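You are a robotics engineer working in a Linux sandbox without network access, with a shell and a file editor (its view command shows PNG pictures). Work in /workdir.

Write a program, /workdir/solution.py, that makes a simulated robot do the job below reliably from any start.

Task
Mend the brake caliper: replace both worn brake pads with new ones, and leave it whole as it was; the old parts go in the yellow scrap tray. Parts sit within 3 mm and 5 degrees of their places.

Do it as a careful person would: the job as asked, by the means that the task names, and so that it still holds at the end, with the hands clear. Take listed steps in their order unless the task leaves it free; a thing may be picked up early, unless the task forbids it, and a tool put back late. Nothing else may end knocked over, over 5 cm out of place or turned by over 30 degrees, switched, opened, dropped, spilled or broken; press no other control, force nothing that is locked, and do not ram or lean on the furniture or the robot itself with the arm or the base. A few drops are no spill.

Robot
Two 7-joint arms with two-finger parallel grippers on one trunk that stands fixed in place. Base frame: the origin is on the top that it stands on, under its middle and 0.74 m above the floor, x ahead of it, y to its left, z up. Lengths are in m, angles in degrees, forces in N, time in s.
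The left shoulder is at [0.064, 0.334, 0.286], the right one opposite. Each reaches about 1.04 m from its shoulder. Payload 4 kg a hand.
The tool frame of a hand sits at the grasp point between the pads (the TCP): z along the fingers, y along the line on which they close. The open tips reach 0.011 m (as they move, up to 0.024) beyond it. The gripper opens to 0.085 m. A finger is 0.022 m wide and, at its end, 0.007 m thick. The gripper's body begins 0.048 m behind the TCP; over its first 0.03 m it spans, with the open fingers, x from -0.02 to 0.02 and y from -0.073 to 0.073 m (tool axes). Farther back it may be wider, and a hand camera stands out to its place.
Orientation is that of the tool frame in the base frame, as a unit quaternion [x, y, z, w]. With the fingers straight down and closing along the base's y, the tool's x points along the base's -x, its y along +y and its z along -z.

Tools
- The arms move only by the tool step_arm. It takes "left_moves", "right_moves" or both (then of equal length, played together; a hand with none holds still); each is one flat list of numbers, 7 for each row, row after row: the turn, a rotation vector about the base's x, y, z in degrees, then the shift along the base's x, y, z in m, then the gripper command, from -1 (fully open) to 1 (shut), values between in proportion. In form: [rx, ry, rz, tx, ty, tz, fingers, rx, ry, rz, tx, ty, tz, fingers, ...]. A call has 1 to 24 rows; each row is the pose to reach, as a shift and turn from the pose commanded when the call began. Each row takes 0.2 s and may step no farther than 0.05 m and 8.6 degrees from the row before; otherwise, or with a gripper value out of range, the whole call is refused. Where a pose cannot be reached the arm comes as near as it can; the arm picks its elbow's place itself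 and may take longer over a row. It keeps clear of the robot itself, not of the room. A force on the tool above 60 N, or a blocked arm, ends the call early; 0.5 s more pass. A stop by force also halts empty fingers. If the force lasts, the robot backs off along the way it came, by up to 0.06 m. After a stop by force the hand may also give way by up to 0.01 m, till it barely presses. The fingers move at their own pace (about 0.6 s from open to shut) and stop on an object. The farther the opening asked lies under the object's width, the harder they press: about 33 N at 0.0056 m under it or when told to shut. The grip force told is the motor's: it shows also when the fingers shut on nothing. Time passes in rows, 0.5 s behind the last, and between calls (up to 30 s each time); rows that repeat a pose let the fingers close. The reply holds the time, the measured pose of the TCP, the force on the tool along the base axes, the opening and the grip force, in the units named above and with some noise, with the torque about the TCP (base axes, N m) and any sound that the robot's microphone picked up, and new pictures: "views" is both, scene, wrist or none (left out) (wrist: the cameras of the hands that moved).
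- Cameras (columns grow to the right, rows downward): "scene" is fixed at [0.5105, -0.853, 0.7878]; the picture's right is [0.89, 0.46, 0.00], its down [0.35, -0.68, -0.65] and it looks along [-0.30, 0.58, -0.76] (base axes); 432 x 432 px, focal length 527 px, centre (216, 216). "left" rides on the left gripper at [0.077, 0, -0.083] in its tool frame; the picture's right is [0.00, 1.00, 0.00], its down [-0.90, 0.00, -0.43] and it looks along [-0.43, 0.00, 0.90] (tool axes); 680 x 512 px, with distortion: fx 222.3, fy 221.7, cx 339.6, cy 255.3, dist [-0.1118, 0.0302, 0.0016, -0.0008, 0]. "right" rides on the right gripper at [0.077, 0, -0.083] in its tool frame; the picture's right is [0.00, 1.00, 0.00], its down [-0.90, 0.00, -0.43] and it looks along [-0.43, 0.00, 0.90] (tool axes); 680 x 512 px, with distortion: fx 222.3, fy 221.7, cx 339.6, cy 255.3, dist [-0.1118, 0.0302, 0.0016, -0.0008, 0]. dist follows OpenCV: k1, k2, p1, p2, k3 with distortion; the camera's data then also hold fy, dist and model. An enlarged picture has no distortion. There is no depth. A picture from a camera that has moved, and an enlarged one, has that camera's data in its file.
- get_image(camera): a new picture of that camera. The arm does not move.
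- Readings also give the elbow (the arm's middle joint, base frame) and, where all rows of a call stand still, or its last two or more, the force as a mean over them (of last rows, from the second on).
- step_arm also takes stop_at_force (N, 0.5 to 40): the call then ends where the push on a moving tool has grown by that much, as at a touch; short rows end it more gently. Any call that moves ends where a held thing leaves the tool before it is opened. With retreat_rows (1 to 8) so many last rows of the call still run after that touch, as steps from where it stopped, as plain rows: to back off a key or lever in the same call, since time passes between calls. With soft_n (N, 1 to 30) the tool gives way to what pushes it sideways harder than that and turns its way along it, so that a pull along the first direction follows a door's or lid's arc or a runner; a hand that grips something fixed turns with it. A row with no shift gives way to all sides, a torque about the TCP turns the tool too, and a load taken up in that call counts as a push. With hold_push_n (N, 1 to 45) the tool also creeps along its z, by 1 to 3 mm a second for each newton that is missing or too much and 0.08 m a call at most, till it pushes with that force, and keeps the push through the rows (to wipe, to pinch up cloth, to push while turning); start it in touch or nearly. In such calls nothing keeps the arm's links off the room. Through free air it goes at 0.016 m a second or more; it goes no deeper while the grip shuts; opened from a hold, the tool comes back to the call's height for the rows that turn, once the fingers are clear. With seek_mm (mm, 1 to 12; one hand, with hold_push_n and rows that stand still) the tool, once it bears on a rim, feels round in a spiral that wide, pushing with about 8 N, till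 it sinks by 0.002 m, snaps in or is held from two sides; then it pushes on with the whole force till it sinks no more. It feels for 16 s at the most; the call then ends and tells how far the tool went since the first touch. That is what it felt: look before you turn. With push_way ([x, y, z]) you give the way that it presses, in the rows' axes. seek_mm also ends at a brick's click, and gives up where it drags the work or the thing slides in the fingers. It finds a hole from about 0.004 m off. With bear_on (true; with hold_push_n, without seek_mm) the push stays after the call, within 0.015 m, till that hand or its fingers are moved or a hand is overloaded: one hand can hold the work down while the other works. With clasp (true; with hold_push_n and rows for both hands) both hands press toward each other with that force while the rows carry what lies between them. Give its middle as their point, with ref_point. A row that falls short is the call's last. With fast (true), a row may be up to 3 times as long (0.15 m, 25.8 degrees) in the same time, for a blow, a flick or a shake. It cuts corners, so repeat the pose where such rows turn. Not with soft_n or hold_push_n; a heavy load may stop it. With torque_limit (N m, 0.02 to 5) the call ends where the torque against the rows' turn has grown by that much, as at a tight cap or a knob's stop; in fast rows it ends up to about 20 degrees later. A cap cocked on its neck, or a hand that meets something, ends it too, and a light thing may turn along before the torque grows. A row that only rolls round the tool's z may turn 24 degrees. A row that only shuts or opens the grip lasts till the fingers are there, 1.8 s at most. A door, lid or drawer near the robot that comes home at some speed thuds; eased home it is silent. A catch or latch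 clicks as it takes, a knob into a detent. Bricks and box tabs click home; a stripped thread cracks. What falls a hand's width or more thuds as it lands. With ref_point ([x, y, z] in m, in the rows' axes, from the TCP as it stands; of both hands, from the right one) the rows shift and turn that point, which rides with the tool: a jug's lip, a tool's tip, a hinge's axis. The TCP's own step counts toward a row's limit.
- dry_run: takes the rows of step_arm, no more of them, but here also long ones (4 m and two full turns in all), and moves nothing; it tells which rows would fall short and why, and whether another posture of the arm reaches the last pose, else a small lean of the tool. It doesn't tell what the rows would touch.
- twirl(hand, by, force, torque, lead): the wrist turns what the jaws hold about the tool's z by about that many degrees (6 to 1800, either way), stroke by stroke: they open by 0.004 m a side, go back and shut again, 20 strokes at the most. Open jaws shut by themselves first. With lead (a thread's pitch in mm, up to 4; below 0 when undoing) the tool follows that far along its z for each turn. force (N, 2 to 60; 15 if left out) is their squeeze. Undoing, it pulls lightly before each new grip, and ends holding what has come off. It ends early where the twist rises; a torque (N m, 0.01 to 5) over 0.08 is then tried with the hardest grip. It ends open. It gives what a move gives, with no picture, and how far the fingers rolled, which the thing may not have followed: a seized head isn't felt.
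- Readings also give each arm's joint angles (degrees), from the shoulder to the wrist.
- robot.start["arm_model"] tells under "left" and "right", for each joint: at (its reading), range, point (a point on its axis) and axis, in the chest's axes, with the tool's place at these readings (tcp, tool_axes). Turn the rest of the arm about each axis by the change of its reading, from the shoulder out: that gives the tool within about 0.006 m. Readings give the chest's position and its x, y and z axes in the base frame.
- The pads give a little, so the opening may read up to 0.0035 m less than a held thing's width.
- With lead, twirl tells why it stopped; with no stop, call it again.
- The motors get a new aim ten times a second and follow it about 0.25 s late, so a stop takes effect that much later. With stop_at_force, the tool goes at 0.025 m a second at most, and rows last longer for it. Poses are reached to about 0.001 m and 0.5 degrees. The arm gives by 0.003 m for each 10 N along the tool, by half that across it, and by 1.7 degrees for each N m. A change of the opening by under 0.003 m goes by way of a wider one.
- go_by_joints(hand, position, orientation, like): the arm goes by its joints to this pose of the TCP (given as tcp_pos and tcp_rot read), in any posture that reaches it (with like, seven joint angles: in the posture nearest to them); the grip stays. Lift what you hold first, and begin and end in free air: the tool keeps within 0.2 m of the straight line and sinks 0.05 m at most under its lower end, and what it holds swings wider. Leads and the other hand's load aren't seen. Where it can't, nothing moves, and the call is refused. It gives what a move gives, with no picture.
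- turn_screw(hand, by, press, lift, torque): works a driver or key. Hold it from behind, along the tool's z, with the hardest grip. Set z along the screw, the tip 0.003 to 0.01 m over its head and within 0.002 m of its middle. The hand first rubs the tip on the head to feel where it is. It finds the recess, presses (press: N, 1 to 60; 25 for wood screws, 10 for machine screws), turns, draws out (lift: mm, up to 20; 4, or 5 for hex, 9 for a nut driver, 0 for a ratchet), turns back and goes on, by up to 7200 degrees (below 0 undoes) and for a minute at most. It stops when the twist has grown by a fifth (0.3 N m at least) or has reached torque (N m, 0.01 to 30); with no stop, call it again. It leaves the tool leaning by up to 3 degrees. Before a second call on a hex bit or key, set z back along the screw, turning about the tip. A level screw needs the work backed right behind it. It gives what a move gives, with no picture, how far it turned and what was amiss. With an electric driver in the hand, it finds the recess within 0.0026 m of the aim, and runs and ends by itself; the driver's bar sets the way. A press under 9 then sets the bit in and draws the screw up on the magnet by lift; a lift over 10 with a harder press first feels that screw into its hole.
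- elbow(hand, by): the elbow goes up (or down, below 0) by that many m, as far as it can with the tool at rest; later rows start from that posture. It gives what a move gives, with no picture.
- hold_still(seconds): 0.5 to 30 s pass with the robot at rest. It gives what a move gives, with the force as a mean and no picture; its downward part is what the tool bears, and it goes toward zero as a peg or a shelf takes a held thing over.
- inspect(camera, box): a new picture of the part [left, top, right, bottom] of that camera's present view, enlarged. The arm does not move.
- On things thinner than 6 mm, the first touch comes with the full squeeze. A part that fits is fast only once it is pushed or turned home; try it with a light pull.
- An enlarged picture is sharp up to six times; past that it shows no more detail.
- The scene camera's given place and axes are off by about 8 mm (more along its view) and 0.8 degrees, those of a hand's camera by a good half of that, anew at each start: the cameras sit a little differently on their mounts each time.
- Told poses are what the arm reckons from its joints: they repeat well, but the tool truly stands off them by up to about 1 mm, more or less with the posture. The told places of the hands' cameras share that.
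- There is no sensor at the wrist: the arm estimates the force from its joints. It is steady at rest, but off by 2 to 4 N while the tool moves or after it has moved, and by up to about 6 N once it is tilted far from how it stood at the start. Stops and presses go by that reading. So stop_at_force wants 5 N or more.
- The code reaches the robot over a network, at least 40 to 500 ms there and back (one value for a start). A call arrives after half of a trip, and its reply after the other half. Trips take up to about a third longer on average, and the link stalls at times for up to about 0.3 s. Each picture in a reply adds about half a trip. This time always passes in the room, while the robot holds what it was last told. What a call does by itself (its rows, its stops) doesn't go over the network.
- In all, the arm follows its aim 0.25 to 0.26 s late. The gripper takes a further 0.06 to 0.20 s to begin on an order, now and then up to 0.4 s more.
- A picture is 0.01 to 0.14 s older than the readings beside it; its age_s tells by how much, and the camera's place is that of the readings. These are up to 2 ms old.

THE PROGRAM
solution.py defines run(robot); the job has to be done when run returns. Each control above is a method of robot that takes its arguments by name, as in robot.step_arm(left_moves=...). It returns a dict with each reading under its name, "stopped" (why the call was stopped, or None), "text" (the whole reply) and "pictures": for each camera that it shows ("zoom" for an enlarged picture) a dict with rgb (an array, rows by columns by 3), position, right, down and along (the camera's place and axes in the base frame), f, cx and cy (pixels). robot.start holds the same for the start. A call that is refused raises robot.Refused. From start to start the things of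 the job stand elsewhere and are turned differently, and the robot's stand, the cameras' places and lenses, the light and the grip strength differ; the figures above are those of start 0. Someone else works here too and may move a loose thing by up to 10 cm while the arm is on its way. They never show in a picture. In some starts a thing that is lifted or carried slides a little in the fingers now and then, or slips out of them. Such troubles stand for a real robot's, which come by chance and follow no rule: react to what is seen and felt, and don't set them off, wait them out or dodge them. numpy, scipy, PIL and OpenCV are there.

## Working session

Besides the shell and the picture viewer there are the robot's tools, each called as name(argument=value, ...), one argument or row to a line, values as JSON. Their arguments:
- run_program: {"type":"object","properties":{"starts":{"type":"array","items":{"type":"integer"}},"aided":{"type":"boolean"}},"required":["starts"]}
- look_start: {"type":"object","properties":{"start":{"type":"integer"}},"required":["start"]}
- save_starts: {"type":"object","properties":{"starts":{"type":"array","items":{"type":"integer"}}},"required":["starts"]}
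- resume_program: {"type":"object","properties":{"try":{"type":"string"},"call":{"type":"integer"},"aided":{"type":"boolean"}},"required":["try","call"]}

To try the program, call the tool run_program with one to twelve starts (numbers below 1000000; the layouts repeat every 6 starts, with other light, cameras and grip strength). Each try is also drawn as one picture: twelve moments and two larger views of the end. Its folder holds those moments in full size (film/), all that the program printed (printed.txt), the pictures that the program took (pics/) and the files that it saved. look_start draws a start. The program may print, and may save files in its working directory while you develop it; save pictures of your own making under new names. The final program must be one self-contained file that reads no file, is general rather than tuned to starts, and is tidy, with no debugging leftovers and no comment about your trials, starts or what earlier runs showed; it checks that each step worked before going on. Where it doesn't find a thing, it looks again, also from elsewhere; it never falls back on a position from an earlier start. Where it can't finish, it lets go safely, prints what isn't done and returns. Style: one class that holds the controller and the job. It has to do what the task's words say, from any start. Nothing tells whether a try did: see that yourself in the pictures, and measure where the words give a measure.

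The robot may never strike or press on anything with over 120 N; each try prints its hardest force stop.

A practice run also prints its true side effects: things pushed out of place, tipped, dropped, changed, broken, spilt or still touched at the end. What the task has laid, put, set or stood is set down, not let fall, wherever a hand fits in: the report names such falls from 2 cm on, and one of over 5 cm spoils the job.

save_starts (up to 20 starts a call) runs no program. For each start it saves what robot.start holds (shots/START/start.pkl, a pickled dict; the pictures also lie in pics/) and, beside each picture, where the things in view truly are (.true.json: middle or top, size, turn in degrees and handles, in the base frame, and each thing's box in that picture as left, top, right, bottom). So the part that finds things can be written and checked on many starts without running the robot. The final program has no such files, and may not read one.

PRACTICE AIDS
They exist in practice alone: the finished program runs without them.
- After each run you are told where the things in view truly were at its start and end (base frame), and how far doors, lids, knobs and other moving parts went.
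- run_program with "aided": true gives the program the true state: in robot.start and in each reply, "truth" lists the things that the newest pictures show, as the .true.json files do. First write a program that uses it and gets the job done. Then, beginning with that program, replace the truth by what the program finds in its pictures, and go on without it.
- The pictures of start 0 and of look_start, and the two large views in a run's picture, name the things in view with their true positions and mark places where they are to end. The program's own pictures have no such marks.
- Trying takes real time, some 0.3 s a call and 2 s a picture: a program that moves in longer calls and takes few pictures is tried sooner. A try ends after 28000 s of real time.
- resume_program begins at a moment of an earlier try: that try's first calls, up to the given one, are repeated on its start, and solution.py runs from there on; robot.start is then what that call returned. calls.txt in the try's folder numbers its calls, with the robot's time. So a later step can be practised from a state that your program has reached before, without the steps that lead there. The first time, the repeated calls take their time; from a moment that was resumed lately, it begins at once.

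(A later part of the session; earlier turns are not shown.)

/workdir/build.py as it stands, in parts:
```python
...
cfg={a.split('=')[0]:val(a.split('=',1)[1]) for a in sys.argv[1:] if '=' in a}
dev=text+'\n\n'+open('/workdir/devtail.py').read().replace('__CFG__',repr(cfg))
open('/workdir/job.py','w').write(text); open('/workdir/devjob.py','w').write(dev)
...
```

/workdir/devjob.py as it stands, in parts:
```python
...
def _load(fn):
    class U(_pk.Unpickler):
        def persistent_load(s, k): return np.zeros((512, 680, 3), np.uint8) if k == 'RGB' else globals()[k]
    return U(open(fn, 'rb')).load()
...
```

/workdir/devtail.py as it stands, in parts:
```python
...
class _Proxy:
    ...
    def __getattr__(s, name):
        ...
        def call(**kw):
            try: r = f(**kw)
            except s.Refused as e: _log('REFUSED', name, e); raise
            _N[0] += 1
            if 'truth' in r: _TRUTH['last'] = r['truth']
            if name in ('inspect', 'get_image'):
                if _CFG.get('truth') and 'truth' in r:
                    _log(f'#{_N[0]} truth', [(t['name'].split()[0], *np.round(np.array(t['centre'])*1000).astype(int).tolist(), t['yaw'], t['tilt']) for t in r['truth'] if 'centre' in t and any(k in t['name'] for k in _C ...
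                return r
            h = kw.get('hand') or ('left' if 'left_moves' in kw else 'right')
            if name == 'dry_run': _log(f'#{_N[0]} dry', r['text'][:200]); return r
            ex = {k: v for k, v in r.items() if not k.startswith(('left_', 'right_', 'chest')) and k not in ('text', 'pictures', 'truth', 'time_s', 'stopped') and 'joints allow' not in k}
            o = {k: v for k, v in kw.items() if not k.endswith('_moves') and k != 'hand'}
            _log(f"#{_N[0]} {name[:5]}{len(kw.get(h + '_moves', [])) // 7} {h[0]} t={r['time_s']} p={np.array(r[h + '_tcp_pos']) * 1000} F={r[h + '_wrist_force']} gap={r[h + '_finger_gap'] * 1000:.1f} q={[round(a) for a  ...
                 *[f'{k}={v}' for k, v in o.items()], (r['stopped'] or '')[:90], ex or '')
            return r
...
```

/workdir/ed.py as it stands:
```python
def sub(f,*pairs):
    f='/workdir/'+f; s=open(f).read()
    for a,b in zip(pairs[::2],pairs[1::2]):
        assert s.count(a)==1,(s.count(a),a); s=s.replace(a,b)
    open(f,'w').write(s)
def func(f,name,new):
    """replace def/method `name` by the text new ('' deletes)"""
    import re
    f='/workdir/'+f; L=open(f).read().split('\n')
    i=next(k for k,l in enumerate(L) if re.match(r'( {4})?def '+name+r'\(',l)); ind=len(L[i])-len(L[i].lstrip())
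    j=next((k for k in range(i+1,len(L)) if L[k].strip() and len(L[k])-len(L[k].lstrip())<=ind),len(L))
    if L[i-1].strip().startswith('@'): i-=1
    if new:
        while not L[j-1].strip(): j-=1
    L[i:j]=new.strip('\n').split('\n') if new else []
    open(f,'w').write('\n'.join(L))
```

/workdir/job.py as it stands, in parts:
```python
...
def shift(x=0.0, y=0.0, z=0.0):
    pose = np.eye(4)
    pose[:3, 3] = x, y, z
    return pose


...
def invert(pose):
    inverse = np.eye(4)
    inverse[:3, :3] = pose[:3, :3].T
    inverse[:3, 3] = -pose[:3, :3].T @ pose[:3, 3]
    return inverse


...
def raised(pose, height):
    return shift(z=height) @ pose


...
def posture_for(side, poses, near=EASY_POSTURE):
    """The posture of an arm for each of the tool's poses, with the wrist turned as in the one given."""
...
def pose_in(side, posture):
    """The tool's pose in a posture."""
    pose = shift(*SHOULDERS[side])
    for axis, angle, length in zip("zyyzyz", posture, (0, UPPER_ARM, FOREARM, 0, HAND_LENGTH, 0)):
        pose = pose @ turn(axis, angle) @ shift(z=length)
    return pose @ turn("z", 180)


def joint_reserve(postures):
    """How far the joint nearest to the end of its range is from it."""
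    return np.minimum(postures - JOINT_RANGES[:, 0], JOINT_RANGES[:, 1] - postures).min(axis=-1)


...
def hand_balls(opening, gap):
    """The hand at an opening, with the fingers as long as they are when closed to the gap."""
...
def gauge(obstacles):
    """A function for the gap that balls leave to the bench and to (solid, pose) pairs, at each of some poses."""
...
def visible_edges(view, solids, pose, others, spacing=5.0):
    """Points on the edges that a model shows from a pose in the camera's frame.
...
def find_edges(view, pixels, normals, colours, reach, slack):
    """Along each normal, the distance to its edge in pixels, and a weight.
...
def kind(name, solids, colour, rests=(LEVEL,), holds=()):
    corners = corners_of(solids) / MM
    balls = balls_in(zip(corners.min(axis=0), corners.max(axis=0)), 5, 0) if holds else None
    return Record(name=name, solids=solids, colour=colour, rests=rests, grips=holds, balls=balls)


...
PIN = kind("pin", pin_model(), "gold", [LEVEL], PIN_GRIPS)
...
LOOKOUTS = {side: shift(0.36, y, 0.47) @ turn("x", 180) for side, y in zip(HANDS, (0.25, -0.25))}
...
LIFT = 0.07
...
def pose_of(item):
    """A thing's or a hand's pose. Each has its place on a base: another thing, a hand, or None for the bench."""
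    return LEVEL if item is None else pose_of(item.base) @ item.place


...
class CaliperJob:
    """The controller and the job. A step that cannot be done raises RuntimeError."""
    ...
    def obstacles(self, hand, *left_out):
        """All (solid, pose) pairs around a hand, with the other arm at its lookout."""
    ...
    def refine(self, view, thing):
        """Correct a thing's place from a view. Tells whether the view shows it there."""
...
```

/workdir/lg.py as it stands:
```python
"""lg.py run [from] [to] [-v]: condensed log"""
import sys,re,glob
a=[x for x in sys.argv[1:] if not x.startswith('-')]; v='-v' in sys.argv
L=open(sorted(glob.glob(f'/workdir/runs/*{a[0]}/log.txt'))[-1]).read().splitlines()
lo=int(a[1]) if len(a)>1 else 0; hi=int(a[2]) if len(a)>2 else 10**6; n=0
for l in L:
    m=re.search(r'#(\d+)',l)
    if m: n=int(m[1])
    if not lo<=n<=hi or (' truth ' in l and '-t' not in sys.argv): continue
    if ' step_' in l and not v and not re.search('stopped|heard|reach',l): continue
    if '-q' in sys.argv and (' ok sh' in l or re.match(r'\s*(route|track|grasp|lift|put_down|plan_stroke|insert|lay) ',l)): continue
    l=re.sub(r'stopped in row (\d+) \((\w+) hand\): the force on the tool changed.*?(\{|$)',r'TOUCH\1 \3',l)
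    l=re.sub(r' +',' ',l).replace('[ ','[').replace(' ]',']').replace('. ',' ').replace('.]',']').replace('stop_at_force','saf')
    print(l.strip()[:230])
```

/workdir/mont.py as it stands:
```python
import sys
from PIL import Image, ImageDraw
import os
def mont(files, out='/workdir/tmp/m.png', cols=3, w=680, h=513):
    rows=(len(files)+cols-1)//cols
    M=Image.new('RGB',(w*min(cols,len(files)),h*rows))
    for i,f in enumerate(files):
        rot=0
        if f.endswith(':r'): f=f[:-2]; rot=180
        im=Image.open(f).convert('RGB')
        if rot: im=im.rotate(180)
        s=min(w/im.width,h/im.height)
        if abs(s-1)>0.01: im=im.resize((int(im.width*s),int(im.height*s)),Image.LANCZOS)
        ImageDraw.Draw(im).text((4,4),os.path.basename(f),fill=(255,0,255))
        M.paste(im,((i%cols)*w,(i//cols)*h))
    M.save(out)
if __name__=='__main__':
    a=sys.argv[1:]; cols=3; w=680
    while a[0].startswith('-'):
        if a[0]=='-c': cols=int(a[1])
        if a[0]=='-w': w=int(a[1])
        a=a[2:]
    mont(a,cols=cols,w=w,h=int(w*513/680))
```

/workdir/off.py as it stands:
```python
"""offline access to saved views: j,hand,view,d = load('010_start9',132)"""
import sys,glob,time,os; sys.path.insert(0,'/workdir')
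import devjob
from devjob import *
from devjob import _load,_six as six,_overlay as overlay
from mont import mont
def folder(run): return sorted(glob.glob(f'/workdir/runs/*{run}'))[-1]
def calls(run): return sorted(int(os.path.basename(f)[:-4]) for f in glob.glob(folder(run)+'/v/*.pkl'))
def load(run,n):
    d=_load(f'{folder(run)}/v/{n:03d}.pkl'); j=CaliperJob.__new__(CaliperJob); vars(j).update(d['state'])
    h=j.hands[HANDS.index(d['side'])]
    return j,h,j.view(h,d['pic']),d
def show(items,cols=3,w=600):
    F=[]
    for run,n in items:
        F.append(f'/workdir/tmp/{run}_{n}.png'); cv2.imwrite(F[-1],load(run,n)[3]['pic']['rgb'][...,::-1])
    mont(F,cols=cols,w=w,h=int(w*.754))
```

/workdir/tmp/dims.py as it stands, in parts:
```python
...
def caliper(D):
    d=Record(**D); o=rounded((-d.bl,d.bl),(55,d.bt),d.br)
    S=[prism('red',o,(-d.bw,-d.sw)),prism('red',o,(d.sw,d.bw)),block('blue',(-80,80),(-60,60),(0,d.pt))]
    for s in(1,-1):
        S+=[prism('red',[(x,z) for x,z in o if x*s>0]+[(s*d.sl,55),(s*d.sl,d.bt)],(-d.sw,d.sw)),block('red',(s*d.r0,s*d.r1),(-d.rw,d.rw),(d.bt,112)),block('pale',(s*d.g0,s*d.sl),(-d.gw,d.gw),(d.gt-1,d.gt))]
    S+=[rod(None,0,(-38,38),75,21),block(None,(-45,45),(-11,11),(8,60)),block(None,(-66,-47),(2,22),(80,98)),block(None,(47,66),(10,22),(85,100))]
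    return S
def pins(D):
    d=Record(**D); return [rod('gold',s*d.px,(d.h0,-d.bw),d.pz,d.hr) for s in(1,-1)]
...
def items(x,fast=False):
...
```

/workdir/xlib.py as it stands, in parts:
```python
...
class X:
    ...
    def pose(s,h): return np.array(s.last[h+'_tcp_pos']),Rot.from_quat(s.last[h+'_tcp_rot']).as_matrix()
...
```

```bash
cd /workdir && python3 lg.py 014_start10 48 70 -v | cut -c1-250
```

```text
#48 step_1 r t=73.4 p=[251 -336.5 116.8] F=[2.5 0.5 0.3] gap=11.2 q=[26 10 33 143 -10 34 9] saf=15
#49 step_20 r t=78.0 p=[288.5 -341.4 116.3] F=[1.4 0.1 -0.5] gap=11.2 q=[23 14 32 137 -13 37 12] saf=20
#50 step_1 r t=79.1 p=[288.5 -341.4 116.3] F=[1.4 -1.1 0.0] gap=20.0 q=[23 14 32 137 -12 37 12]
#51 step_4 r t=80.5 p=[291.9 -342 151.7] F=[1.8 0.9 0.1] gap=20.0 q=[26 8 34 133 -7 45 6]
track right pin
#52 refine caliper ok sh=0.78 cm=0.99 d=[0 1.5 0 0.6 0 -0.1] place=[206.2 -310 0.9 0.4 0.3 83.3]
#52 refine pin ok sh=0.81 cm=0.73 d=[-0.2 -0.1 -3.1 4.1 0.1 -0.4] place=[-21.4 -68.6 94.6 4.2 0 -0.4]
=== STEP 3 after call 52: draw the second pin
plan_stroke pin
-> right [-0 -17.1 17.7 -122 122 10.7] z [0 17.4 -98.5] cost 0.1 0.039 cpu 0.1
grasp right pin
#53 step_2 r t=82.6 p=[262.1 -294.8 191.2] F=[1.0 -0.8 0.6] gap=20.0 q=[34 3 29 129 -4 58 -9]
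#54 step_2 r t=83.7 p=[263 -296.7 149.8] F=[2.1 0.3 -0.8] gap=20.0 q=[31 10 29 133 -8 49 -3]
#55 step_1 r t=84.5 p=[263.1 -296.6 150.2] F=[2.9 0.4 -0.5] gap=20.0 q=[31 9 29 134 -8 49 -3]
track right pin
#56 refine caliper ok sh=0.90 cm=0.99 d=[-0.4 -0.7 -0.4 -0.4 -0.2 -0.1] place=[206.9 -310.5 0.5 0.1 -0.1 83.2]
#56 refine pin ok sh=0.90 cm=0.37 d=[-0.1 -0.5 -0 0 -0 -0.5] place=[20.9 -30.5 98 0 -0 -0.5]
#57 step_4 r t=86.9 p=[259.8 -295.7 136.5] F=[2.4 0.4 2.4] gap=20.0 q=[30 11 29 136 -10 46 -2]
track right pin
#58 refine caliper ok sh=0.91 cm=0.99 d=[0.2 -0.6 0.5 -0.1 0.2 0.3] place=[207.5 -310.3 1 -0.1 -0 83.5]
#58 refine pin FAIL sh=0.82 cm=0.29 d=[-0.2 0 0 -0 -0 -0.9] place=[20.9 -30.5 98 0 -0 -0.5]
locate pin
spot right pin
found pin [302.3 51.7 4.1 0 0.6 177.9] up [0 0.7 100]
-> track False cpu 2.1
-> grasp False cpu 2.9
plan_stroke pin
-> right [-0 -17.1 17.7 -122 122 10.7] z [0 17.4 -98.5] cost 0.1 0.039 cpu 0.1
grasp right pin
#61 step_2 r t=91.0 p=[260 -295.6 175.6] F=[0.8 0.8 0.2] gap=20.0 q=[32 5 29 132 -5 54 -7]
#62 step_13 r t=94.3 p=[301.8 78.2 60.4] F=[1.0 -1.7 9.2] gap=21.6 q=[64 45 2 89 3 55 24]
#63 step_1 r t=95.2 p=[302.2 76.6 58.1] F=[1.1 0.8 12.1] gap=22.9 q=[63 45 2 90 3 54 25]
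#64 step_1 r t=96.1 p=[302.3 76.5 58.1] F=[1.0 1.0 11.5] gap=22.9 q=[63 45 2 90 3 54 25]
track right pin
#65 refine pin FAIL sh=0.00 cm=0.00 d=[278.1 92.5 93.2 -0 -0.6 -177.9] place=[302.3 51.7 4.1 0 0.6 177.9]
locate pin
spot right pin
-> spot False cpu 1.5
Traceback (most recent call last):
File "solution.py", line 1362, in run
try: job.run()
~~~~~~~^^
File "solution.py", line 779, in run
self.park(self.active)
~~~~~~~~~^^^^^^^^^^^^^
File "solution.py", line 1250, in park
self.travel(hand, LOOKOUTS[hand.side])
~~~~~~~~~~~^^^^^^^^^^^^^^^^^^^^^^^^^^^
File "solution.py", line 1234, in travel
for stretch in self.plan_way(hand, goal):
~~~~~~~~~~~~~^^^^^^^^^^^^
File "solution.py", line 1059, in plan_way
raise RuntimeError(f"no clear way was found for the {hand.side} arm")
RuntimeError: no clear way was found for the right arm
```

View /workdir/runs/014_start10/film.png

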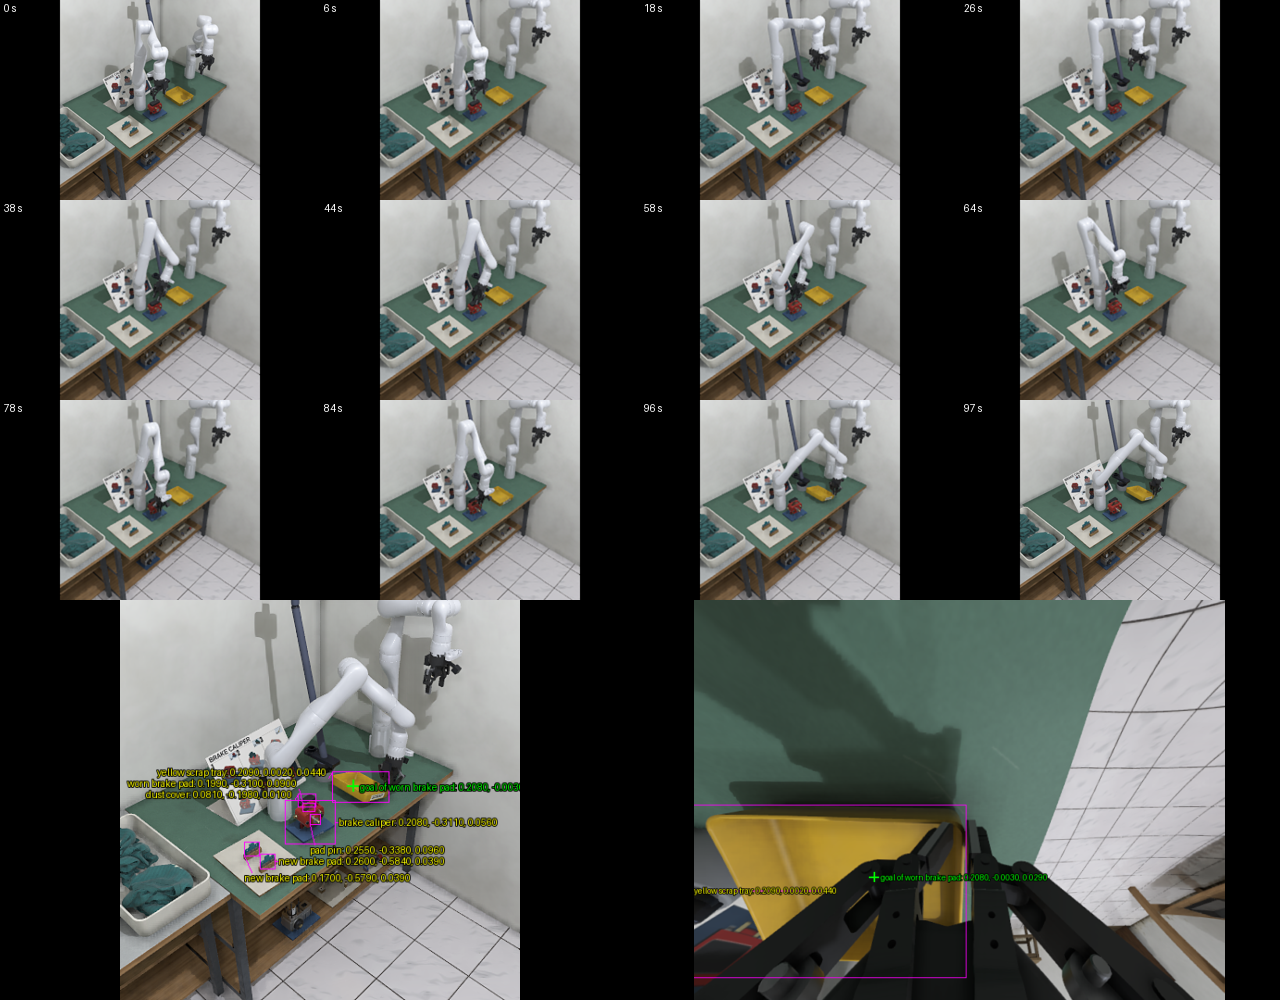

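```bash
cd /workdir && python3 lg.py 014_start8 -q | grep -n "STEP"; python3 lg.py 014_start8 20 175 -q | sed 's/q=\[[^]]*\]//' | cut -c1-190 | head -90
```

```text
1:=== STEP 0 after call 0: find the caliper, the new pads and the scrap tray
15:=== STEP 1 after call 22: take the cover off
20:=== STEP 2 after call 39: draw the first pin
22:=== STEP 3 after call 52: draw the second pin
25:=== STEP 4 after call 79: lay the first worn pad in the scrap tray
29:=== STEP 5 after call 100: lay the second worn pad in the scrap tray
40:=== STEP 6 after call 118: set the first new pad in
44:=== STEP 7 after call 138: set the second new pad in
found scrap tray [188.1 9.3 -1 -0.2 -0.1 70.4] up [0 -0.3 100]
=== STEP 1 after call 22: take the cover off
-> left grip [8.5 0 28.3 -175.7 -0 39] 0.036000000000000004 cost 0.4 z [-16.7 39.1 -90.5] to [80 200 0 -0 -0 -90] z [0 42.3 -90.6] cpu 0.1
#30 step_15 l t=54.8 p=[210.2 273.5 205.1] F=[2.3 -0.4 -1.7] gap=36.0  saf=30 {'heard': 'pop'}
-> left grip [9 0 28.2 175.5 0.1 -39.2] 0.036000000000000004 cost 0.4 z [-17.9 38.1 -90.7] to [80 200 0 -0 -0 -90] z [-0.4 42.5 -90.5] cpu 0.0
#36 step_14 l t=65.0 p=[79.9 190.3 28.9] F=[-0.7 -1.7 0.2] gap=36.0  saf=6 TOUCH14 {'stopped in row 14 (left hand)': "the force on the tool changed by as much as was asked; the commanded pos
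=== STEP 2 after call 39: draw the first pin
-> left [8.7 -28 15 110.2 -127.3 -63.6] z [-43.3 50 -75] cost 2.7 0.039 cpu 0.7
=== STEP 3 after call 52: draw the second pin
-> left [4.5 -13.3 16.8 114.3 -110.4 0] z [-25 -25.9 -93.3] cost 1.35 0.039 cpu 0.1
-> left [0 2.6 13.8 104.1 104.1 -37.9] z [-0 -64.3 -76.6] cost 0.0 0.039 cpu 0.1
=== STEP 4 after call 79: lay the first worn pad in the scrap tray
-> left grip [0 8.6 73.4 113.4 113.4 -25.1] 0.022 cost 0.8 z [-38.4 -17.6 -90.6] to scrap tray [-13.1 62.7 5.7 58.6 15.7 27.2] z [-56.1 -10.4 -82.1] cpu 0.4
-> left grip [0.2 8.3 73.3 114.2 113.7 -24.8] 0.022 cost 0.8 z [-37.1 -16.5 -91.4] to scrap tray [-13.1 62.7 5.7 58.6 15.7 27.2] z [-57 -11 -81.4] cpu 0.0
#94 elbow0 l t=161.3 p=[182.4 29.7 118.4] F=[1.5 0.4 -0.8] gap=22.0  by=0.08346696400010656
=== STEP 5 after call 100: lay the second worn pad in the scrap tray
-> left grip [-0 -7.7 71.5 -113.4 113.4 25.1] 0.022 cost 0.3 z [-38.4 -16.8 -90.8] to scrap tray [-22.2 -27.2 5.7 -35.7 61.8 -107.1] z [-43.8 -37.1 -81.9] cpu 0.4
#110 step_15 l t=190.2 p=[204.3 279.5 180.2] F=[1.1 0.1 0.0] gap=0.0  saf=30 stopped in row 12 (left hand): the held thing left the tool; the commanded pose is now the {'stopped in row 12 (l
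recover worn pad
locate worn pad
spot left worn pad
-> spot False cpu 2.7
spot left worn pad
found worn pad [131.7 22.5 20.4 66.8 76.6 83.4] up [9.9 99.5 0.7]
-> locate cpu 4.1
-> recover cpu 4.1
=== STEP 6 after call 118: set the first new pad in
-> left grip [0 4.7 72.6 119.3 119.3 -15.7] 0.022 cost 0.3 z [-25.4 -0 -96.7] to caliper [0 9.2 60 0 0 0] z [-23.4 -10.5 -96.6] cpu 0.0
-> left grip [-0.2 4.1 71.8 119.8 119.5 -14.3] 0.022 cost 0.3 z [-23.4 -0.3 -97.2] to caliper [0 9.2 60 0 0 0] z [-21.7 -10.3 -97.1] cpu 0.0
#135 step_2 l t=235.8 p=[218.3 286 131.9] F=[1.3 1.0 1.5] gap=22.0  saf=10 TOUCH2 {'stopped in row 2 (left hand)': "the force on the tool changed by as much as was asked; the commanded pose 
=== STEP 7 after call 138: set the second new pad in
-> left grip [-0 -4.7 72.6 -119.3 119.3 15.7] 0.022 cost 0.3 z [26.4 -0.3 -96.4] to caliper [-0 -9.2 60 0 0 180] z [-23.7 -10.4 -96.6] cpu 0.0
-> left grip [0.3 -2.4 72.1 -121.1 120.1 13.9] 0.022 cost 0.3 z [26.2 0.2 -96.5] to caliper [-0 -9.2 60 0 0 180] z [-20.2 -9.5 -97.5] cpu 0.0
#158 step_4 l t=274.7 p=[202.8 278.3 189.2] F=[1.4 -1.3 3.1] gap=22.0  stopped in row 2 (left hand): the force on the tool passed its limit at 66 N (the readings {'stops so far': '1, the har
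#160 step_20 l t=277.3 p=[203 278.5 189.2] F=[1.2 -1.4 1.3] gap=22.0  saf=7 TOUCH3 {'stops so far': '1, the hardest at 66 N', 'stopped in row 3 (left hand)': "the force on the tool changed b
#166 step_4 l t=284.9 p=[203 278.3 188] F=[0.2 0.9 -0.5] gap=22.0  stopped in row 2 (left hand): the force on the tool passed its limit at 67 N (the readings {'stops so far': '2, the hardest
#170 step_17 l t=292.4 p=[202.6 278.9 172.7] F=[4.5 2.0 1.0] gap=22.0  saf=7 TOUCH15 {'stops so far': '2, the hardest at 67 N', 'stopped in row 15 (left hand)': "the force on the tool change
```

```bash
cd /workdir && python3 - <<'E'
from ed import *
sub('devtail.py',"and 'joints allow' not in k}","and 'joints allow' not in k and not k.startswith(('stopped in','stops so'))}")
sub('lg.py',"    l=re.sub(r' +',' ',l)","    l=re.sub(r\"\\{'stop.*\",'',l)\n    if '-j' not in sys.argv: l=re.sub(r'q=\\[[^]]*\\]','',l)\n    l=re.sub(r' +',' ',l)")
E
python3 lg.py 014_start8 52 79 -v | grep -v "^track\|refine caliper" | cut -c1-190; grep -A0 "truth" runs/014_start8/log.txt | awk '$1>="#56" && length($1)==3' | python3 -c "
import sys,re
for l in sys.stdin:
    n=l.split()[0]; print(n,re.findall(r\"\('pad',[^)]*\)\",l))" | head -12
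```

```text
#52 refine pin ok sh=0.88 cm=0.72 d=[0.2 0.9 -3.9 4.2 -0.1 -0.1] place=[-21.1 -67.7 94.6 4.2 0 -0.1]
=== STEP 3 after call 52: draw the second pin
plan_stroke pin
-> left [4.5 -13.3 16.8 114.3 -110.4 0] z [-25 -25.9 -93.3] cost 1.35 0.039 cpu 0.1
grasp left pin
#53 step_7 l t=93.7 p=[190 236.2 187.1] F=[1.6 -0.7 0.0] gap=20.0
#54 step_1 l t=94.6 p=[188.7 236.7 147.8] F=[3.0 -0.6 -0.3] gap=20.0
#55 step_1 l t=95.6 p=[189 236.7 147.7] F=[2.6 -1.0 -0.3] gap=20.0
#56 refine pin ok sh=0.73 cm=0.64 d=[-0.1 1.9 -0 0 0 -0.7] place=[20.9 -28.1 98 0 0 -0.7]
#57 step_4 l t=98.3 p=[185.7 238.3 134.5] F=[0.6 -1.0 0.2] gap=20.0
#58 refine pin ok sh=0.76 cm=0.65 d=[0 0.2 -0 -0 -0 -0.4] place=[20.9 -27.8 98 -0 -0 -1.2]
#59 step_6 l t=101.3 p=[179.2 241.8 114.9] F=[2.9 0.4 1.4] gap=20.0 saf=10
#60 step_1 l t=102.5 p=[179.7 241.3 114.9] F=[2.2 1.1 0.2] gap=11.6
#61 step_2 l t=103.7 p=[178.3 240.4 114.8] F=[2.9 -0.3 -0.3] gap=11.6 saf=15
#62 step_20 l t=108.5 p=[141.5 223.8 114.9] F=[3.9 -0.5 -0.7] gap=11.2 saf=20
#63 step_1 l t=109.8 p=[141.6 223.8 114.8] F=[3.6 -0.8 -0.9] gap=20.0
#64 step_4 l t=111.4 p=[154.1 219.9 147.7] F=[0.8 -1.1 -1.8] gap=20.0
#65 refine pin ok sh=0.85 cm=0.82 d=[-0.1 -2.7 -3.8 4.1 -0 -0.2] place=[20.9 -72.6 94.2 4.2 0 -0.2]
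plan_stroke pin
-> left [0 2.6 13.8 104.1 104.1 -37.9] z [-0 -64.3 -76.6] cost 0.0 0.039 cpu 0.1
grasp left pin
#66 step_20 l t=117.3 p=[165.7 239.5 174] F=[0.0 -1.1 -2.4] gap=20.0
#67 step_2 l t=118.5 p=[168.9 240.8 178.4] F=[0.5 0.0 -0.7] gap=20.0
#68 step_2 l t=119.6 p=[167.9 241.7 137.3] F=[1.7 -0.7 -0.7] gap=20.0
#69 step_1 l t=120.6 p=[168.3 241.5 137.3] F=[1.3 -0.2 -0.8] gap=20.0
#70 refine pin ok sh=0.83 cm=0.62 d=[-0.6 2.1 0 -0 -0 -0.6] place=[20.3 -70.4 94.4 4.2 0 -0.8]
#71 step_4 l t=123.2 p=[162.4 238.6 125] F=[1.3 -0.4 0.0] gap=20.0
#72 refine pin ok sh=0.83 cm=0.57 d=[-0.4 0.6 0 -0 -0 -0.5] place=[19.9 -69.8 94.5 4.2 0 -1.3]
#73 step_5 l t=126.0 p=[152 234.3 109.1] F=[2.1 -0.3 0.1] gap=20.0 saf=10
#74 step_1 l t=127.4 p=[152.2 234.4 109.1] F=[1.4 -0.8 0.4] gap=11.2
#75 step_2 l t=128.5 p=[154.1 234.1 112.4] F=[0.8 0.3 0.7] gap=11.2 saf=15
#76 step_1 l t=129.6 p=[154.2 234.1 112.3] F=[1.3 -0.2 -0.7] gap=11.2 saf=20
#77 step_1 l t=131.2 p=[154.1 234.1 112.3] F=[1.2 -0.3 -0.2] gap=20.4
#78 step_4 l t=132.8 p=[173.8 243 139.5] F=[-0.1 -1.2 0.7] gap=20.4
#79 refine pin ok sh=0.82 cm=0.57 d=[-0.4 -0.5 -3.3 3.9 -0.1 -0.6] place=[20.6 -69.5 94.5 4.2 0 -0.5]
=== STEP 4 after call 79: lay the first worn pad in the scrap tray
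route worn pad
-> left grip [0 8.6 73.4 113.4 113.4 -25.1] 0.022 cost 0.8 z [-38.4 -17.6 -90.6] to scrap tray [-13.1 62.7 5.7 58.6 15.7 27.2] z [-56.1 -10.4 -82.1] cpu 0.4
grasp left worn pad
#56 ["('pad', 153, 280, 96, -68.0, 94)", "('pad', 205, 257, 98, -66.0, 90)"]
#58 ["('pad', 153, 280, 96, -68.0, 94)", "('pad', 205, 257, 98, -66.0, 90)"]
#65 ["('pad', 153, 280, 96, -68.0, 94)", "('pad', 166, 240, 95, -67.0, 96)"]
#70 ["('pad', 153, 280, 96, -68.0, 94)", "('pad', 166, 240, 95, -67.0, 96)"]
#72 ["('pad', 153, 280, 96, -68.0, 94)", "('pad', 166, 240, 95, -67.0, 96)"]
#79 ["('pad', 153, 280, 96, -68.0, 94)", "('pad', 167, 240, 95, -67.0, 96)"]
#84 ["('pad', 153, 280, 96, -68.0, 94)", "('pad', 167, 240, 95, -67.0, 96)"]
#86 ["('pad', 153, 280, 96, -68.0, 94)", "('pad', 167, 240, 95, -67.0, 96)"]
#90 ["('pad', 153, 280, 96, -68.0, 94)", "('pad', 167, 240, 95, -67.0, 96)"]
#95 ["('pad', 153, 280, 96, -68.0, 94)", "('pad', 167, 240, 95, -67.0, 96)"]
```

```bash
cd /workdir && cat >> off.py <<'E'
def crop(run,n,name,pick=0,size=150,scale=2,pose=None,refine=True):
    """overlay of a thing after refit, cropped; returns file name"""
    j,h,v,d=load(run,n); j.active=h
    t=[t for t in j.things if t.kind.name==name][pick]
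    if refine:
        if t.base and hasattr(t.base,'kind'): j.refine(v,t.base)
        ok=j.refine(v,t)
    P=pose_of(t) if pose is None else pose
    im=cv2.resize(np.clip(v.rgb[...,::-1]*255,0,255).astype(np.uint8),None,fx=scale,fy=scale,interpolation=cv2.INTER_CUBIC)
    pts,px,nn,col=visible_edges(v,t.kind.solids,invert(v.pose)@P,j.obstacles(h,t))
    off,w=find_edges(v,px,nn,col,4,1)
    for p,o,k in zip(px,off,w): cv2.circle(im,tuple((((p+.5)*scale-.5)*16).round().astype(int).tolist()),24,(0,255,0) if k>0.03 and abs(o)<1.5 else (255,0,255),-1,cv2.LINE_AA,4)
    c=((px.min(0)+px.max(0))/2*scale).astype(int); s=int(max(np.ptp(px,axis=0).max()/2+25,40)*scale)
    im=cv2.copyMakeBorder(im,s,s,s,s,0)[c[1]:c[1]+2*s,c[0]:c[0]+2*s]
    f=f'/workdir/tmp/{run}_{n}.png'; cv2.imwrite(f,im); print(run,n,six(t.place)); return f
E
python3 - <<'E'
from off import *
F=[crop('014_start8',58,'pin',1),crop('014_start8',72,'pin',1),crop('014_start8',65,'pin',1),crop('014_start10',58,'pin',1)]
mont(F,cols=4,w=400,h=400)
E
```

```text
014_start8 58 [ 20.9 -27.8  98.   -0.   -0.   -1.2]
014_start8 72 [ 19.9 -69.8  94.5   4.2   0.   -1.3]
014_start8 65 [ 20.9 -72.6  94.2   4.2   0.   -0.2]
014_start10 58 [ 20.9 -30.5  98.    0.   -0.   -0.5]
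```

View /workdir/tmp/m.png

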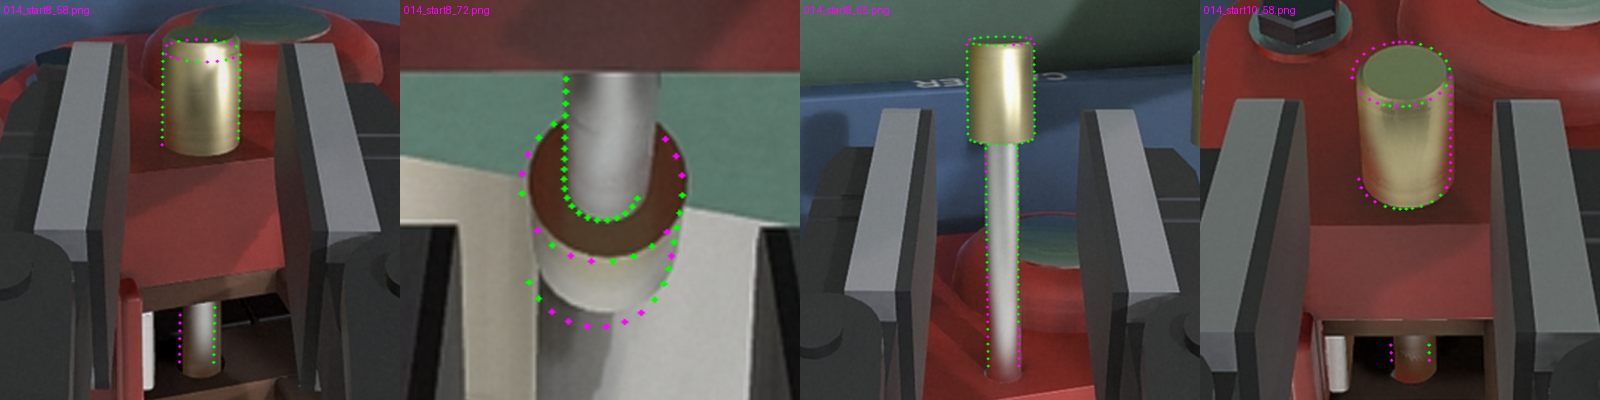

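```bash
cd /workdir && cat > st.py <<'E'
"""st.py pattern: share / colour stats of refines"""
import re,glob,sys,numpy as np,collections
D=collections.defaultdict(list)
for f in sorted(glob.glob(f'runs/{sys.argv[1]}/log.txt')):
    for l in open(f):
        m=re.search(r'#(\d+) refine (.*) (ok|FAIL) sh=([\d.]+) cm=([\d.]+)',l)
        if m and int(m[1])<int(sys.argv[2]) if len(sys.argv)>2 else m: D[m[2]].append((float(m[4]),float(m[5]),f.split('/')[1].replace('_start','s')+':'+m[1]))
for k,v in D.items():
    a=np.array([x[:2] for x in v]); print(k,len(v),'sh',np.percentile(a[:,0],[0,5,25,50]).round(2),'cm',np.percentile(a[:,1],[0,5,25,50]).round(2))
    print('   ',*[f'{x[2]}({x[0]},{x[1]})' for x in sorted(v,key=lambda x:x[0]*x[1])[:6]])
E
python3 st.py '014*' 150; python3 lg.py 014_start8 100 120 -v -t| grep -v "^track\|refine caliper" | sed "s/('pad'[^)]*), //g; s/('new'[^)]*), //g; s/('dust'[^)]*), //g" | cut -c1-190
```

```text
caliper 48 sh [0.74 0.76 0.84 0.88] cm [0.5  0.75 0.88 0.92]
    014s8:45(0.85,0.5) 014s8:43(0.81,0.65) 014s8:138(0.83,0.78) 014s8:105(0.86,0.78) 014s6:128(0.74,0.91) 014s6:56(0.84,0.81)
cover 25 sh [0.91 0.92 0.95 0.96] cm [0.98 0.98 0.99 0.99]
    014s8:39(0.91,1.0) 014s11:25(0.92,0.99) 014s10:25(0.95,0.98) 014s6:25(0.95,0.98) 014s6:34(0.94,1.0) 014s8:34(0.94,1.0)
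pin 24 sh [0.   0.68 0.75 0.82] cm [0.   0.3  0.39 0.63]
    014s10:65(0.0,0.0) 014s10:58(0.82,0.29) 014s6:45(0.77,0.37) 014s6:58(0.88,0.37) 014s10:56(0.9,0.37) 014s6:43(0.87,0.39)
worn pad 17 sh [0.32 0.38 0.83 0.91] cm [0.59 0.7  0.86 0.92]
    014s6:113(0.32,0.95) 014s8:100(0.4,0.93) 014s8:107(0.64,0.59) 014s8:105(0.65,0.73) 014s6:83(0.97,0.74) 014s6:87(0.83,0.89)
scrap tray 3 sh [0.5  0.5  0.52 0.54] cm [0.98 0.98 0.98 0.99]
    014s6:90(0.5,0.98) 014s8:95(0.54,0.99) 014s6:108(0.61,0.99)
pad board 8 sh [0.93 0.93 0.95 0.98] cm [0.93 0.93 0.96 0.98]
    014s6:139(0.93,0.96) 014s8:121(0.98,0.93) 014s6:141(0.94,0.97) 014s8:123(0.98,0.94) 014s6:117(0.95,0.98) 014s6:119(0.99,0.98)
new pad 19 sh [0.75 0.77 0.84 0.85] cm [0.9  0.91 0.93 0.94]
    014s8:148(0.75,0.95) 014s6:126(0.77,0.94) 014s6:139(0.84,0.91) 014s8:121(0.85,0.9) 014s6:123(0.82,0.94) 014s6:141(0.85,0.92)
#100 truth [('worn', 149, 24, 7, 100.0, 90), ('yellow', 185, 10
#100 refine worn pad ok sh=0.40 cm=0.93 d=[0.7 1.2 -1.7 1.2 -5.6 3.4] place=[-13.5 65 4.8 61.4 9 27.3]
=== STEP 5 after call 100: lay the second worn pad in the scrap tray
route worn pad
-> left grip [-0 -7.7 71.5 -113.4 113.4 25.1] 0.022 cost 0.3 z [-38.4 -16.8 -90.8] to scrap tray [-22.2 -27.2 5.7 -35.7 61.8 -107.1] z [-43.8 -37.1 -81.9] cpu 0.4
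grasp left worn pad
#101 step_20 l t=176.2 p=[236.9 239.4 186.4] F=[1.3 -1.9 -1.3] gap=31.2
#102 step_5 l t=177.9 p=[218.1 285.9 204.1] F=[0.8 0.2 -0.6] gap=31.2
#103 step_2 l t=179.2 p=[218 286.2 162.6] F=[1.3 -0.4 0.7] gap=31.2
#104 step_1 l t=180.1 p=[218 286.1 163] F=[1.4 -0.5 1.1] gap=31.2
#105 truth [('worn', 199, 277, 90, 114.0, 0), ('brake', 173, 55
#105 refine worn pad ok sh=0.65 cm=0.73 d=[0.3 -0.8 -0.1 -0.8 -0.4 -0.5] place=[-0.3 -8.5 59.9 0.7 -1.3 179.5]
#106 step_4 l t=182.8 p=[211.7 282.4 150.2] F=[0.6 -0.4 0.1] gap=31.2
#107 truth [('worn', 199, 277, 90, 114.0, 0), ('yellow', 185, 1
#107 refine worn pad ok sh=0.64 cm=0.59 d=[-0.1 0.3 -0.1 0.4 0.2 0.1] place=[-0.1 -8.8 59.8 0.4 -0.7 179.6]
#108 step_6 l t=185.9 p=[204.6 279.7 131.1] F=[-0.3 0.0 0.9] gap=31.2 saf=10
#109 step_1 l t=187.1 p=[204.6 279.4 130.9] F=[-1.2 0.6 1.1] gap=22.0
lift left worn pad
#110 step_15 l t=190.2 p=[204.3 279.5 180.2] F=[1.1 0.1 0.0] gap=0.0 saf=30 stopped in row 12 (left hand): the held thing left the tool; the commanded pose is now the
recover worn pad
#111 step_1 l t=191.6 p=[204.3 279.6 180.3] F=[0.6 0.1 -0.2] gap=30.8
locate worn pad
spot left worn pad
#112 truth [('worn', 149, 24, 7, 100.0, 90), ('worn', 199, 276,
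#113 truth [('worn', 149, 24, 7, 100.0, 90), ('worn', 199, 276,
#114 truth [('worn', 149, 24, 7, 100.0, 90), ('worn', 199, 276,
-> spot False cpu 2.7
#115 step_2 l t=196.6 p=[204.5 279.8 220.9] F=[0.5 -1.0 -1.4] gap=30.8
#116 step_8 l t=199.1 p=[359.7 249.6 469.7] F=[-0.6 0.4 -0.1] gap=30.8
spot left worn pad
#117 truth [('worn', 149, 24, 7, 100.0, 90), ('worn', 199, 276,
#118 truth [('worn', 149, 24, 7, 100.0, 90), ('worn', 199, 276,
found worn pad [131.7 22.5 20.4 66.8 76.6 83.4] up [9.9 99.5 0.7]
-> locate cpu 4.1
-> recover cpu 4.1
=== STEP 6 after call 118: set the first new pad in
route new pad
-> left grip [0 4.7 72.6 119.3 119.3 -15.7] 0.022 cost 0.3 z [-25.4 -0 -96.7] to caliper [0 9.2 60 0 0 0] z [-23.4 -10.5 -96.6] cpu 0.0
grasp left new pad
#119 step_16 l t=205.4 p=[136 556.9 112.2] F=[2.1 -0.1 -0.5] gap=30.8
#120 step_1 l t=206.4 p=[136.1 556.9 112.3] F=[0.9 0.4 -0.5] gap=30.8
```

```bash
cd /workdir && nproc; for d in runs/014*; do echo $d $(stat -c %y $d/c/0.pkl | cut -c12-19) $(stat -c %y $d/log.txt | cut -c12-19) $(stat -c %y $d/film.png | cut -c12-19); done; df -h /workdir | tail -1; du -sh runs; python3 lg.py 014_start6 -q | cut -c1-170
```

```text
2
runs/014_start10 15:10:52 15:13:37 00:00:00
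runs/014_start11 15:10:51 15:12:54 00:00:00
runs/014_start6 15:10:52 15:22:17 00:00:00
runs/014_start7 15:11:17 15:13:23 00:00:00
runs/014_start8 15:10:51 15:42:56 00:00:00
/dev/vda        252G  2.7G   79G   4% /
1.3G	runs
=== STEP 0 after call 0: find the caliper, the new pads and the scrap tray
locate caliper
spot left caliper
-> spot True cpu 6.1
found caliper [225.5 -307.1 -1.6 0.1 0.6 95.4] up [-0.5 0.8 100]
-> locate cpu 6.2
locate pad board
spot left pad board
-> spot True cpu 3.9
found pad board [195.6 -600.2 1.1 0.2 0.1 80.4] up [0.1 0.3 100]
-> locate cpu 4.0
locate scrap tray
spot left scrap tray
found scrap tray [231.9 -23.3 0.3 -0.2 -0 -123.4] up [0.3 -0.1 100]
=== STEP 1 after call 22: take the cover off
-> right grip [10.1 0 27.5 -173.9 -0 46.6] 0.036000000000000004 cost 0.4 z [4.1 -50.2 -86.4] to [100 -180 0 0 0 60] z [-25 -43.3 -86.6] cpu 0.1
#30 step_15 r t=53.1 p=[226.9 -293.3 204.6] F=[0.9 -3.2 -0.3] gap=35.9 saf=30 {'heard': 'pop'}
-> right grip [10.2 -0 28.6 173.8 0.1 -46.2] 0.036000000000000004 cost 0.4 z [4.8 -49.9 -86.5] to [100 -180 0 0 0 60] z [-24.6 -43.1 -86.8] cpu 0.0
#36 step_14 r t=62.5 p=[105.5 -171.3 29] F=[0.1 -0.4 1.2] gap=35.9 saf=6 TOUCH14
=== STEP 2 after call 39: draw the first pin
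-> right [-0 -17.1 17.7 -122 122 10.7] z [0 17.4 -98.5] cost 0.1 0.039 cpu 0.1
=== STEP 3 after call 52: draw the second pin
-> right [-0 -17.1 17.7 -122 122 10.7] z [0 17.4 -98.5] cost 0.1 0.039 cpu 0.1
-> right [-0 -3 18 -127.3 127.3 0] z [0 0 -100] cost 0.3 0.039 cpu 0.1
=== STEP 4 after call 77: lay the first worn pad in the scrap tray
-> right grip [-0 -7.7 71.5 -113.4 113.4 25.1] 0.022 cost 0.3 z [-42.7 -3.9 -90.3] to scrap tray [0 65.7 5.7 -0 -90 155.9] z [47.7 -31.7 -82] cpu 0.5
-> right grip [-0.1 -8.8 72.1 -113.6 113.8 24.8] 0.022 cost 0.3 z [-43 -4.1 -90.2] to scrap tray [0 65.7 5.7 -0 -90 155.9] z [48.2 -32.1 -81.5] cpu 0.0
=== STEP 5 after call 95: lay the second worn pad in the scrap tray
-> right grip [0 8.6 73.4 113.4 113.4 -25.1] 0.022 cost 0.8 z [-42.2 -3.8 -90.6] to scrap tray [-0 -66.2 5.7 0 90 155.9] z [-47.8 31.7 -81.9] cpu 0.4
-> right grip [-0 9.6 73.6 112.9 113.7 -25.4] 0.022 cost 0.8 z [-43 -4 -90.2] to scrap tray [-0 -66.2 5.7 0 90 155.9] z [-47.5 31.6 -82.1] cpu 0.0
=== STEP 6 after call 113: set the first new pad in
-> right grip [-0 -2.8 71 -122 122 10.7] 0.022 cost 0.0 z [-17.4 3.1 -98.4] to caliper [0 9.2 60 0 0 0] z [-17.2 -2 -98.5] cpu 0.0
-> right grip [0.1 -1.8 70.4 -123.1 122.8 9.2] 0.022 cost 0.0 z [-18.3 3.2 -98.3] to caliper [0 9.2 60 0 0 0] z [-14.5 -1.9 -98.9] cpu 0.0
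#131 step_2 r t=225.5 p=[220.6 -302.8 130.6] F=[0.8 1.4 1.4] gap=22.1 saf=10 TOUCH2
=== STEP 7 after call 134: set the second new pad in
-> right grip [0 3.2 73 122 122 -10.7] 0.022 cost 0.3 z [16.3 -2.9 -98.6] to caliper [-0 -9.2 60 0 0 180] z [-17.3 -1.7 -98.5] cpu 0.0
-> right grip [-0 2.7 72.8 122.4 122.4 -9.5] 0.022 cost 0.3 z [16.4 -2.2 -98.6] to caliper [-0 -9.2 60 0 0 180] z [-15.8 -2 -98.7] cpu 0.0
#154 step_1 r t=271.8 p=[239.9 -300.7 131.8] F=[1.4 0.0 -1.0] gap=22.1 saf=10 TOUCH1
=== STEP 8 after call 157: push the first pin home
-> right [-0 -17.1 17.7 -122 122 10.7] z [0 17.4 -98.5] cost 0.1 0.0 cpu 0.1
=== STEP 9 after call 171: push the second pin home
-> right [-0 -17.1 17.7 -122 122 10.7] z [0 17.4 -98.5] cost 0.1 0.0 cpu 0.1
=== STEP 10 after call 185: put the cover back on
-> right grip [10.1 0 27.5 -173.9 -0 46.6] 0.036000000000000004 cost 0.4 z [-26.3 -44.2 -85.8] to caliper [0 0 106 0 0 0] z [4.4 -49.6 -86.7] cpu 0.0
-> right grip [11.5 -0 27.4 -173.6 -0.7 47.2] 0.036000000000000004 cost 0.4 z [-25.5 -44 -86.1] to caliper [0 0 106 0 0 0] z [4.5 -50.2 -86.4] cpu 0.0
#206 step_4 r t=352.4 p=[227.4 -291.9 133.9] F=[-0.7 -2.4 0.3] gap=35.9 saf=10 TOUCH4 {'heard': 'snap', 'stopped in row 4 (right hand)': "the force on the tool changed by
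```

```bash
cd /workdir && cat >> off.py <<'E'
def ck(run,step):
    d=_load(f'{folder(run)}/c/{step}.pkl'); j=CaliperJob.__new__(CaliperJob); vars(j).update(d['state']); return j
E
python3 - <<'E'
from off import *
for run in ('014_start7','014_start11','014_start8'):
  j=ck(run,2); pin=j.pins[0]; print(run,six(j.caliper.place))
  h=j.hands[0]; on=pose_of(j.caliper)@pin.seat
  ob=j.obstacles(h,pin); g1=gauge(ob[:8]); g2=gauge(ob[8:])
  R=[]
  for g in PIN.grips:
    if g.pose[2,2]>-0.3: continue
    way=[on@shift(y=-o)@g.pose for o in (0,0.02,0.039)]
    res=min(joint_reserve(posture_for('left',w)) for w in way)
    if res<-6: continue
    b=hand_balls(g.opening,g.width)
    c1=g1(b,way).min()*1e3
    if c1<-8: continue
    R.append((min(res,c1,g2(b,way).min()*1e3),res,c1,g2(b,way).min()*1e3,g1(b,[raised(w,LIFT) for w in way]).min()*1e3,g.cost,*(g.pose[:3,2]*100),*(g.pose[:3,0]*100)))
  print(np.array(sorted(R,reverse=True)[:7]))
E
```

```text
014_start7 [200.4 265.    0.3   0.2   0.  -97.8]
[[ -0.3  -0.3   3.3   0.3   3.3   1.2  -0.  -50.  -86.6  -0.   86.6 -50. ]
 [ -0.7   0.4   3.4  -0.7   3.4   2.7 -48.3 -25.9 -83.7  12.9 -96.6  22.4]
 [ -0.7   0.4   3.4  -0.7   3.4   2.7 -48.3 -25.9 -83.7 -12.9  96.6 -22.4]
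 [ -0.9   2.8   3.5  -0.9   3.5   1.2  -0.  -57.4 -81.9  -0.   81.9 -57.4]
 [ -1.2  -0.6   2.3  -1.2   2.3   0.6  -0.  -50.  -86.6  -0.   86.6 -50. ]
 [ -1.2  -0.6   2.4  -1.2   2.4   1.4  22.4 -50.  -83.7  12.9  86.6 -48.3]
 [ -1.3  -0.8   2.4  -1.3   2.4   1.4 -23.5 -42.3 -87.5  10.9 -90.6  40.8]]
014_start11 [203.7 250.8  -0.1   0.2   0.1 -98.4]
[[  0.3   0.9  12.1   0.3  12.1   1.2  -0.  -50.  -86.6  -0.   86.6 -50. ]
 [ -0.6   0.4  11.9  -0.6  11.9   2.1 -49.2 -17.4 -85.3   8.7 -98.5  15. ]
 [ -0.6   0.4  11.9  -0.6  11.9   2.1 -49.2 -17.4 -85.3  -8.7  98.5 -15. ]
 [ -0.7   2.7  12.7  -0.7  12.7   2.7 -48.3 -25.9 -83.7  12.9 -96.6  22.4]
 [ -0.7   2.7  12.7  -0.7  12.7   2.7 -48.3 -25.9 -83.7 -12.9  96.6 -22.4]
 [ -0.9   0.7  12.6  -0.9  12.6   2.7 -49.2 -17.4 -85.3   8.7 -98.5  15. ]
 [ -0.9   0.7  12.6  -0.9  12.6   2.7 -49.2 -17.4 -85.3  -8.7  98.5 -15. ]]
014_start8 [205.9 280.7   0.2  -0.1  -0.  -65.9]
[[  1.2   1.2   5.5   2.    9.    2.7 -41.   57.4 -70.9  28.7  81.9  49.7]
 [  1.2   1.2   5.5   2.    9.    2.7 -41.   57.4 -70.9 -28.7 -81.9 -49.7]
 [  1.    1.   11.3   1.6  11.3   2.7 -43.3  50.  -75.   25.   86.6  43.3]
 [  1.    1.   11.3   1.6  11.3   2.7 -43.3  50.  -75.  -25.  -86.6 -43.3]
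 [  1.    1.   14.    1.   14.    2.7 -45.3  42.3 -78.5  21.1  90.6  36.6]
 [  1.    1.   14.    1.   14.    2.7 -45.3  42.3 -78.5 -21.1 -90.6 -36.6]
 [  0.9   0.9   6.6   1.    8.    2.1 -41.   57.4 -70.9  28.7  81.9  49.7]]
```

```bash
cd /workdir
python3 - <<'E'
from off import *
import pickle
print([j['range'] for j in pickle.load(open('shots/0/start.pkl','rb'))['arm_model']['left']['joints']] if 'joints' in pickle.load(open('shots/0/start.pkl','rb'))['arm_model']['left'] else pickle.load(open('shots/0/start.pkl','rb'))['arm_model']['left'].keys())
j,h,v,d=load('014_start10',calls('014_start10')[-1])
print(six(h.place),h.posture,h.gap)
b=hand_balls(0.023,0.023); ob=j.obstacles(h,None); cl=gauge(ob)
goal=LOOKOUTS['right']; final=posture_for('right',goal)
for rise in (0,.04,.1,.2):
    ends=np.array([posture_for('right',raised(h.place,rise),h.posture),final])
    sw=[pose_in('right',p) for p in np.linspace(*ends,12)]
    print(rise,ends[0],joint_reserve(ends),cl(b,sw)*1e3)
F=[crop('014_start6',90,'scrap tray'),crop('014_start8',95,'scrap tray')]
mont(F,cols=2,w=700,h=700)
E
```

```text
dict_keys(['at', 'range', 'point', 'axis', 'slides', 'tcp', 'tool_axes'])
[302.3  76.5  58.1 123.8 120.5 -10.9] [ 63.3  44.8  89.8  -3.3  54.3 -24.8] 0.0229
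0 [ 62.   44.9  89.7  -5.3  54.5 -23. ] [54.3 10.6] [  5.2  -6.1  16.4  51.4  85.6 124.8 166.  192.1 227.1 250.9 225.1 198. ]
0.04 [ 62.   41.3  88.   -5.   59.8 -23.6] [54.2 10.6] [-18.4  -3.4  19.9  55.7  89.7 128.7 169.3 204.9 236.6 245.9 222.3 198. ]
0.1 [ 62.   36.6  84.2  -4.7  68.3 -24.4] [45.7 10.6] [-18.7   0.2  25.4  58.6  95.4 134.  173.7 213.8 250.  239.1 218.6 198. ]
0.2 [ 62.   31.2  74.2  -4.4  83.7 -25.6] [30.3 10.6] [-18.7   5.   33.8  66.2 102.8 141.  179.6 218.3 252.  230.3 213.7 198. ]
014_start6 90 [ 232.9  -21.2    0.7   -0.     0.  -123.5]
014_start8 95 [185.1  10.9   0.4   0.    0.   70.3]
```

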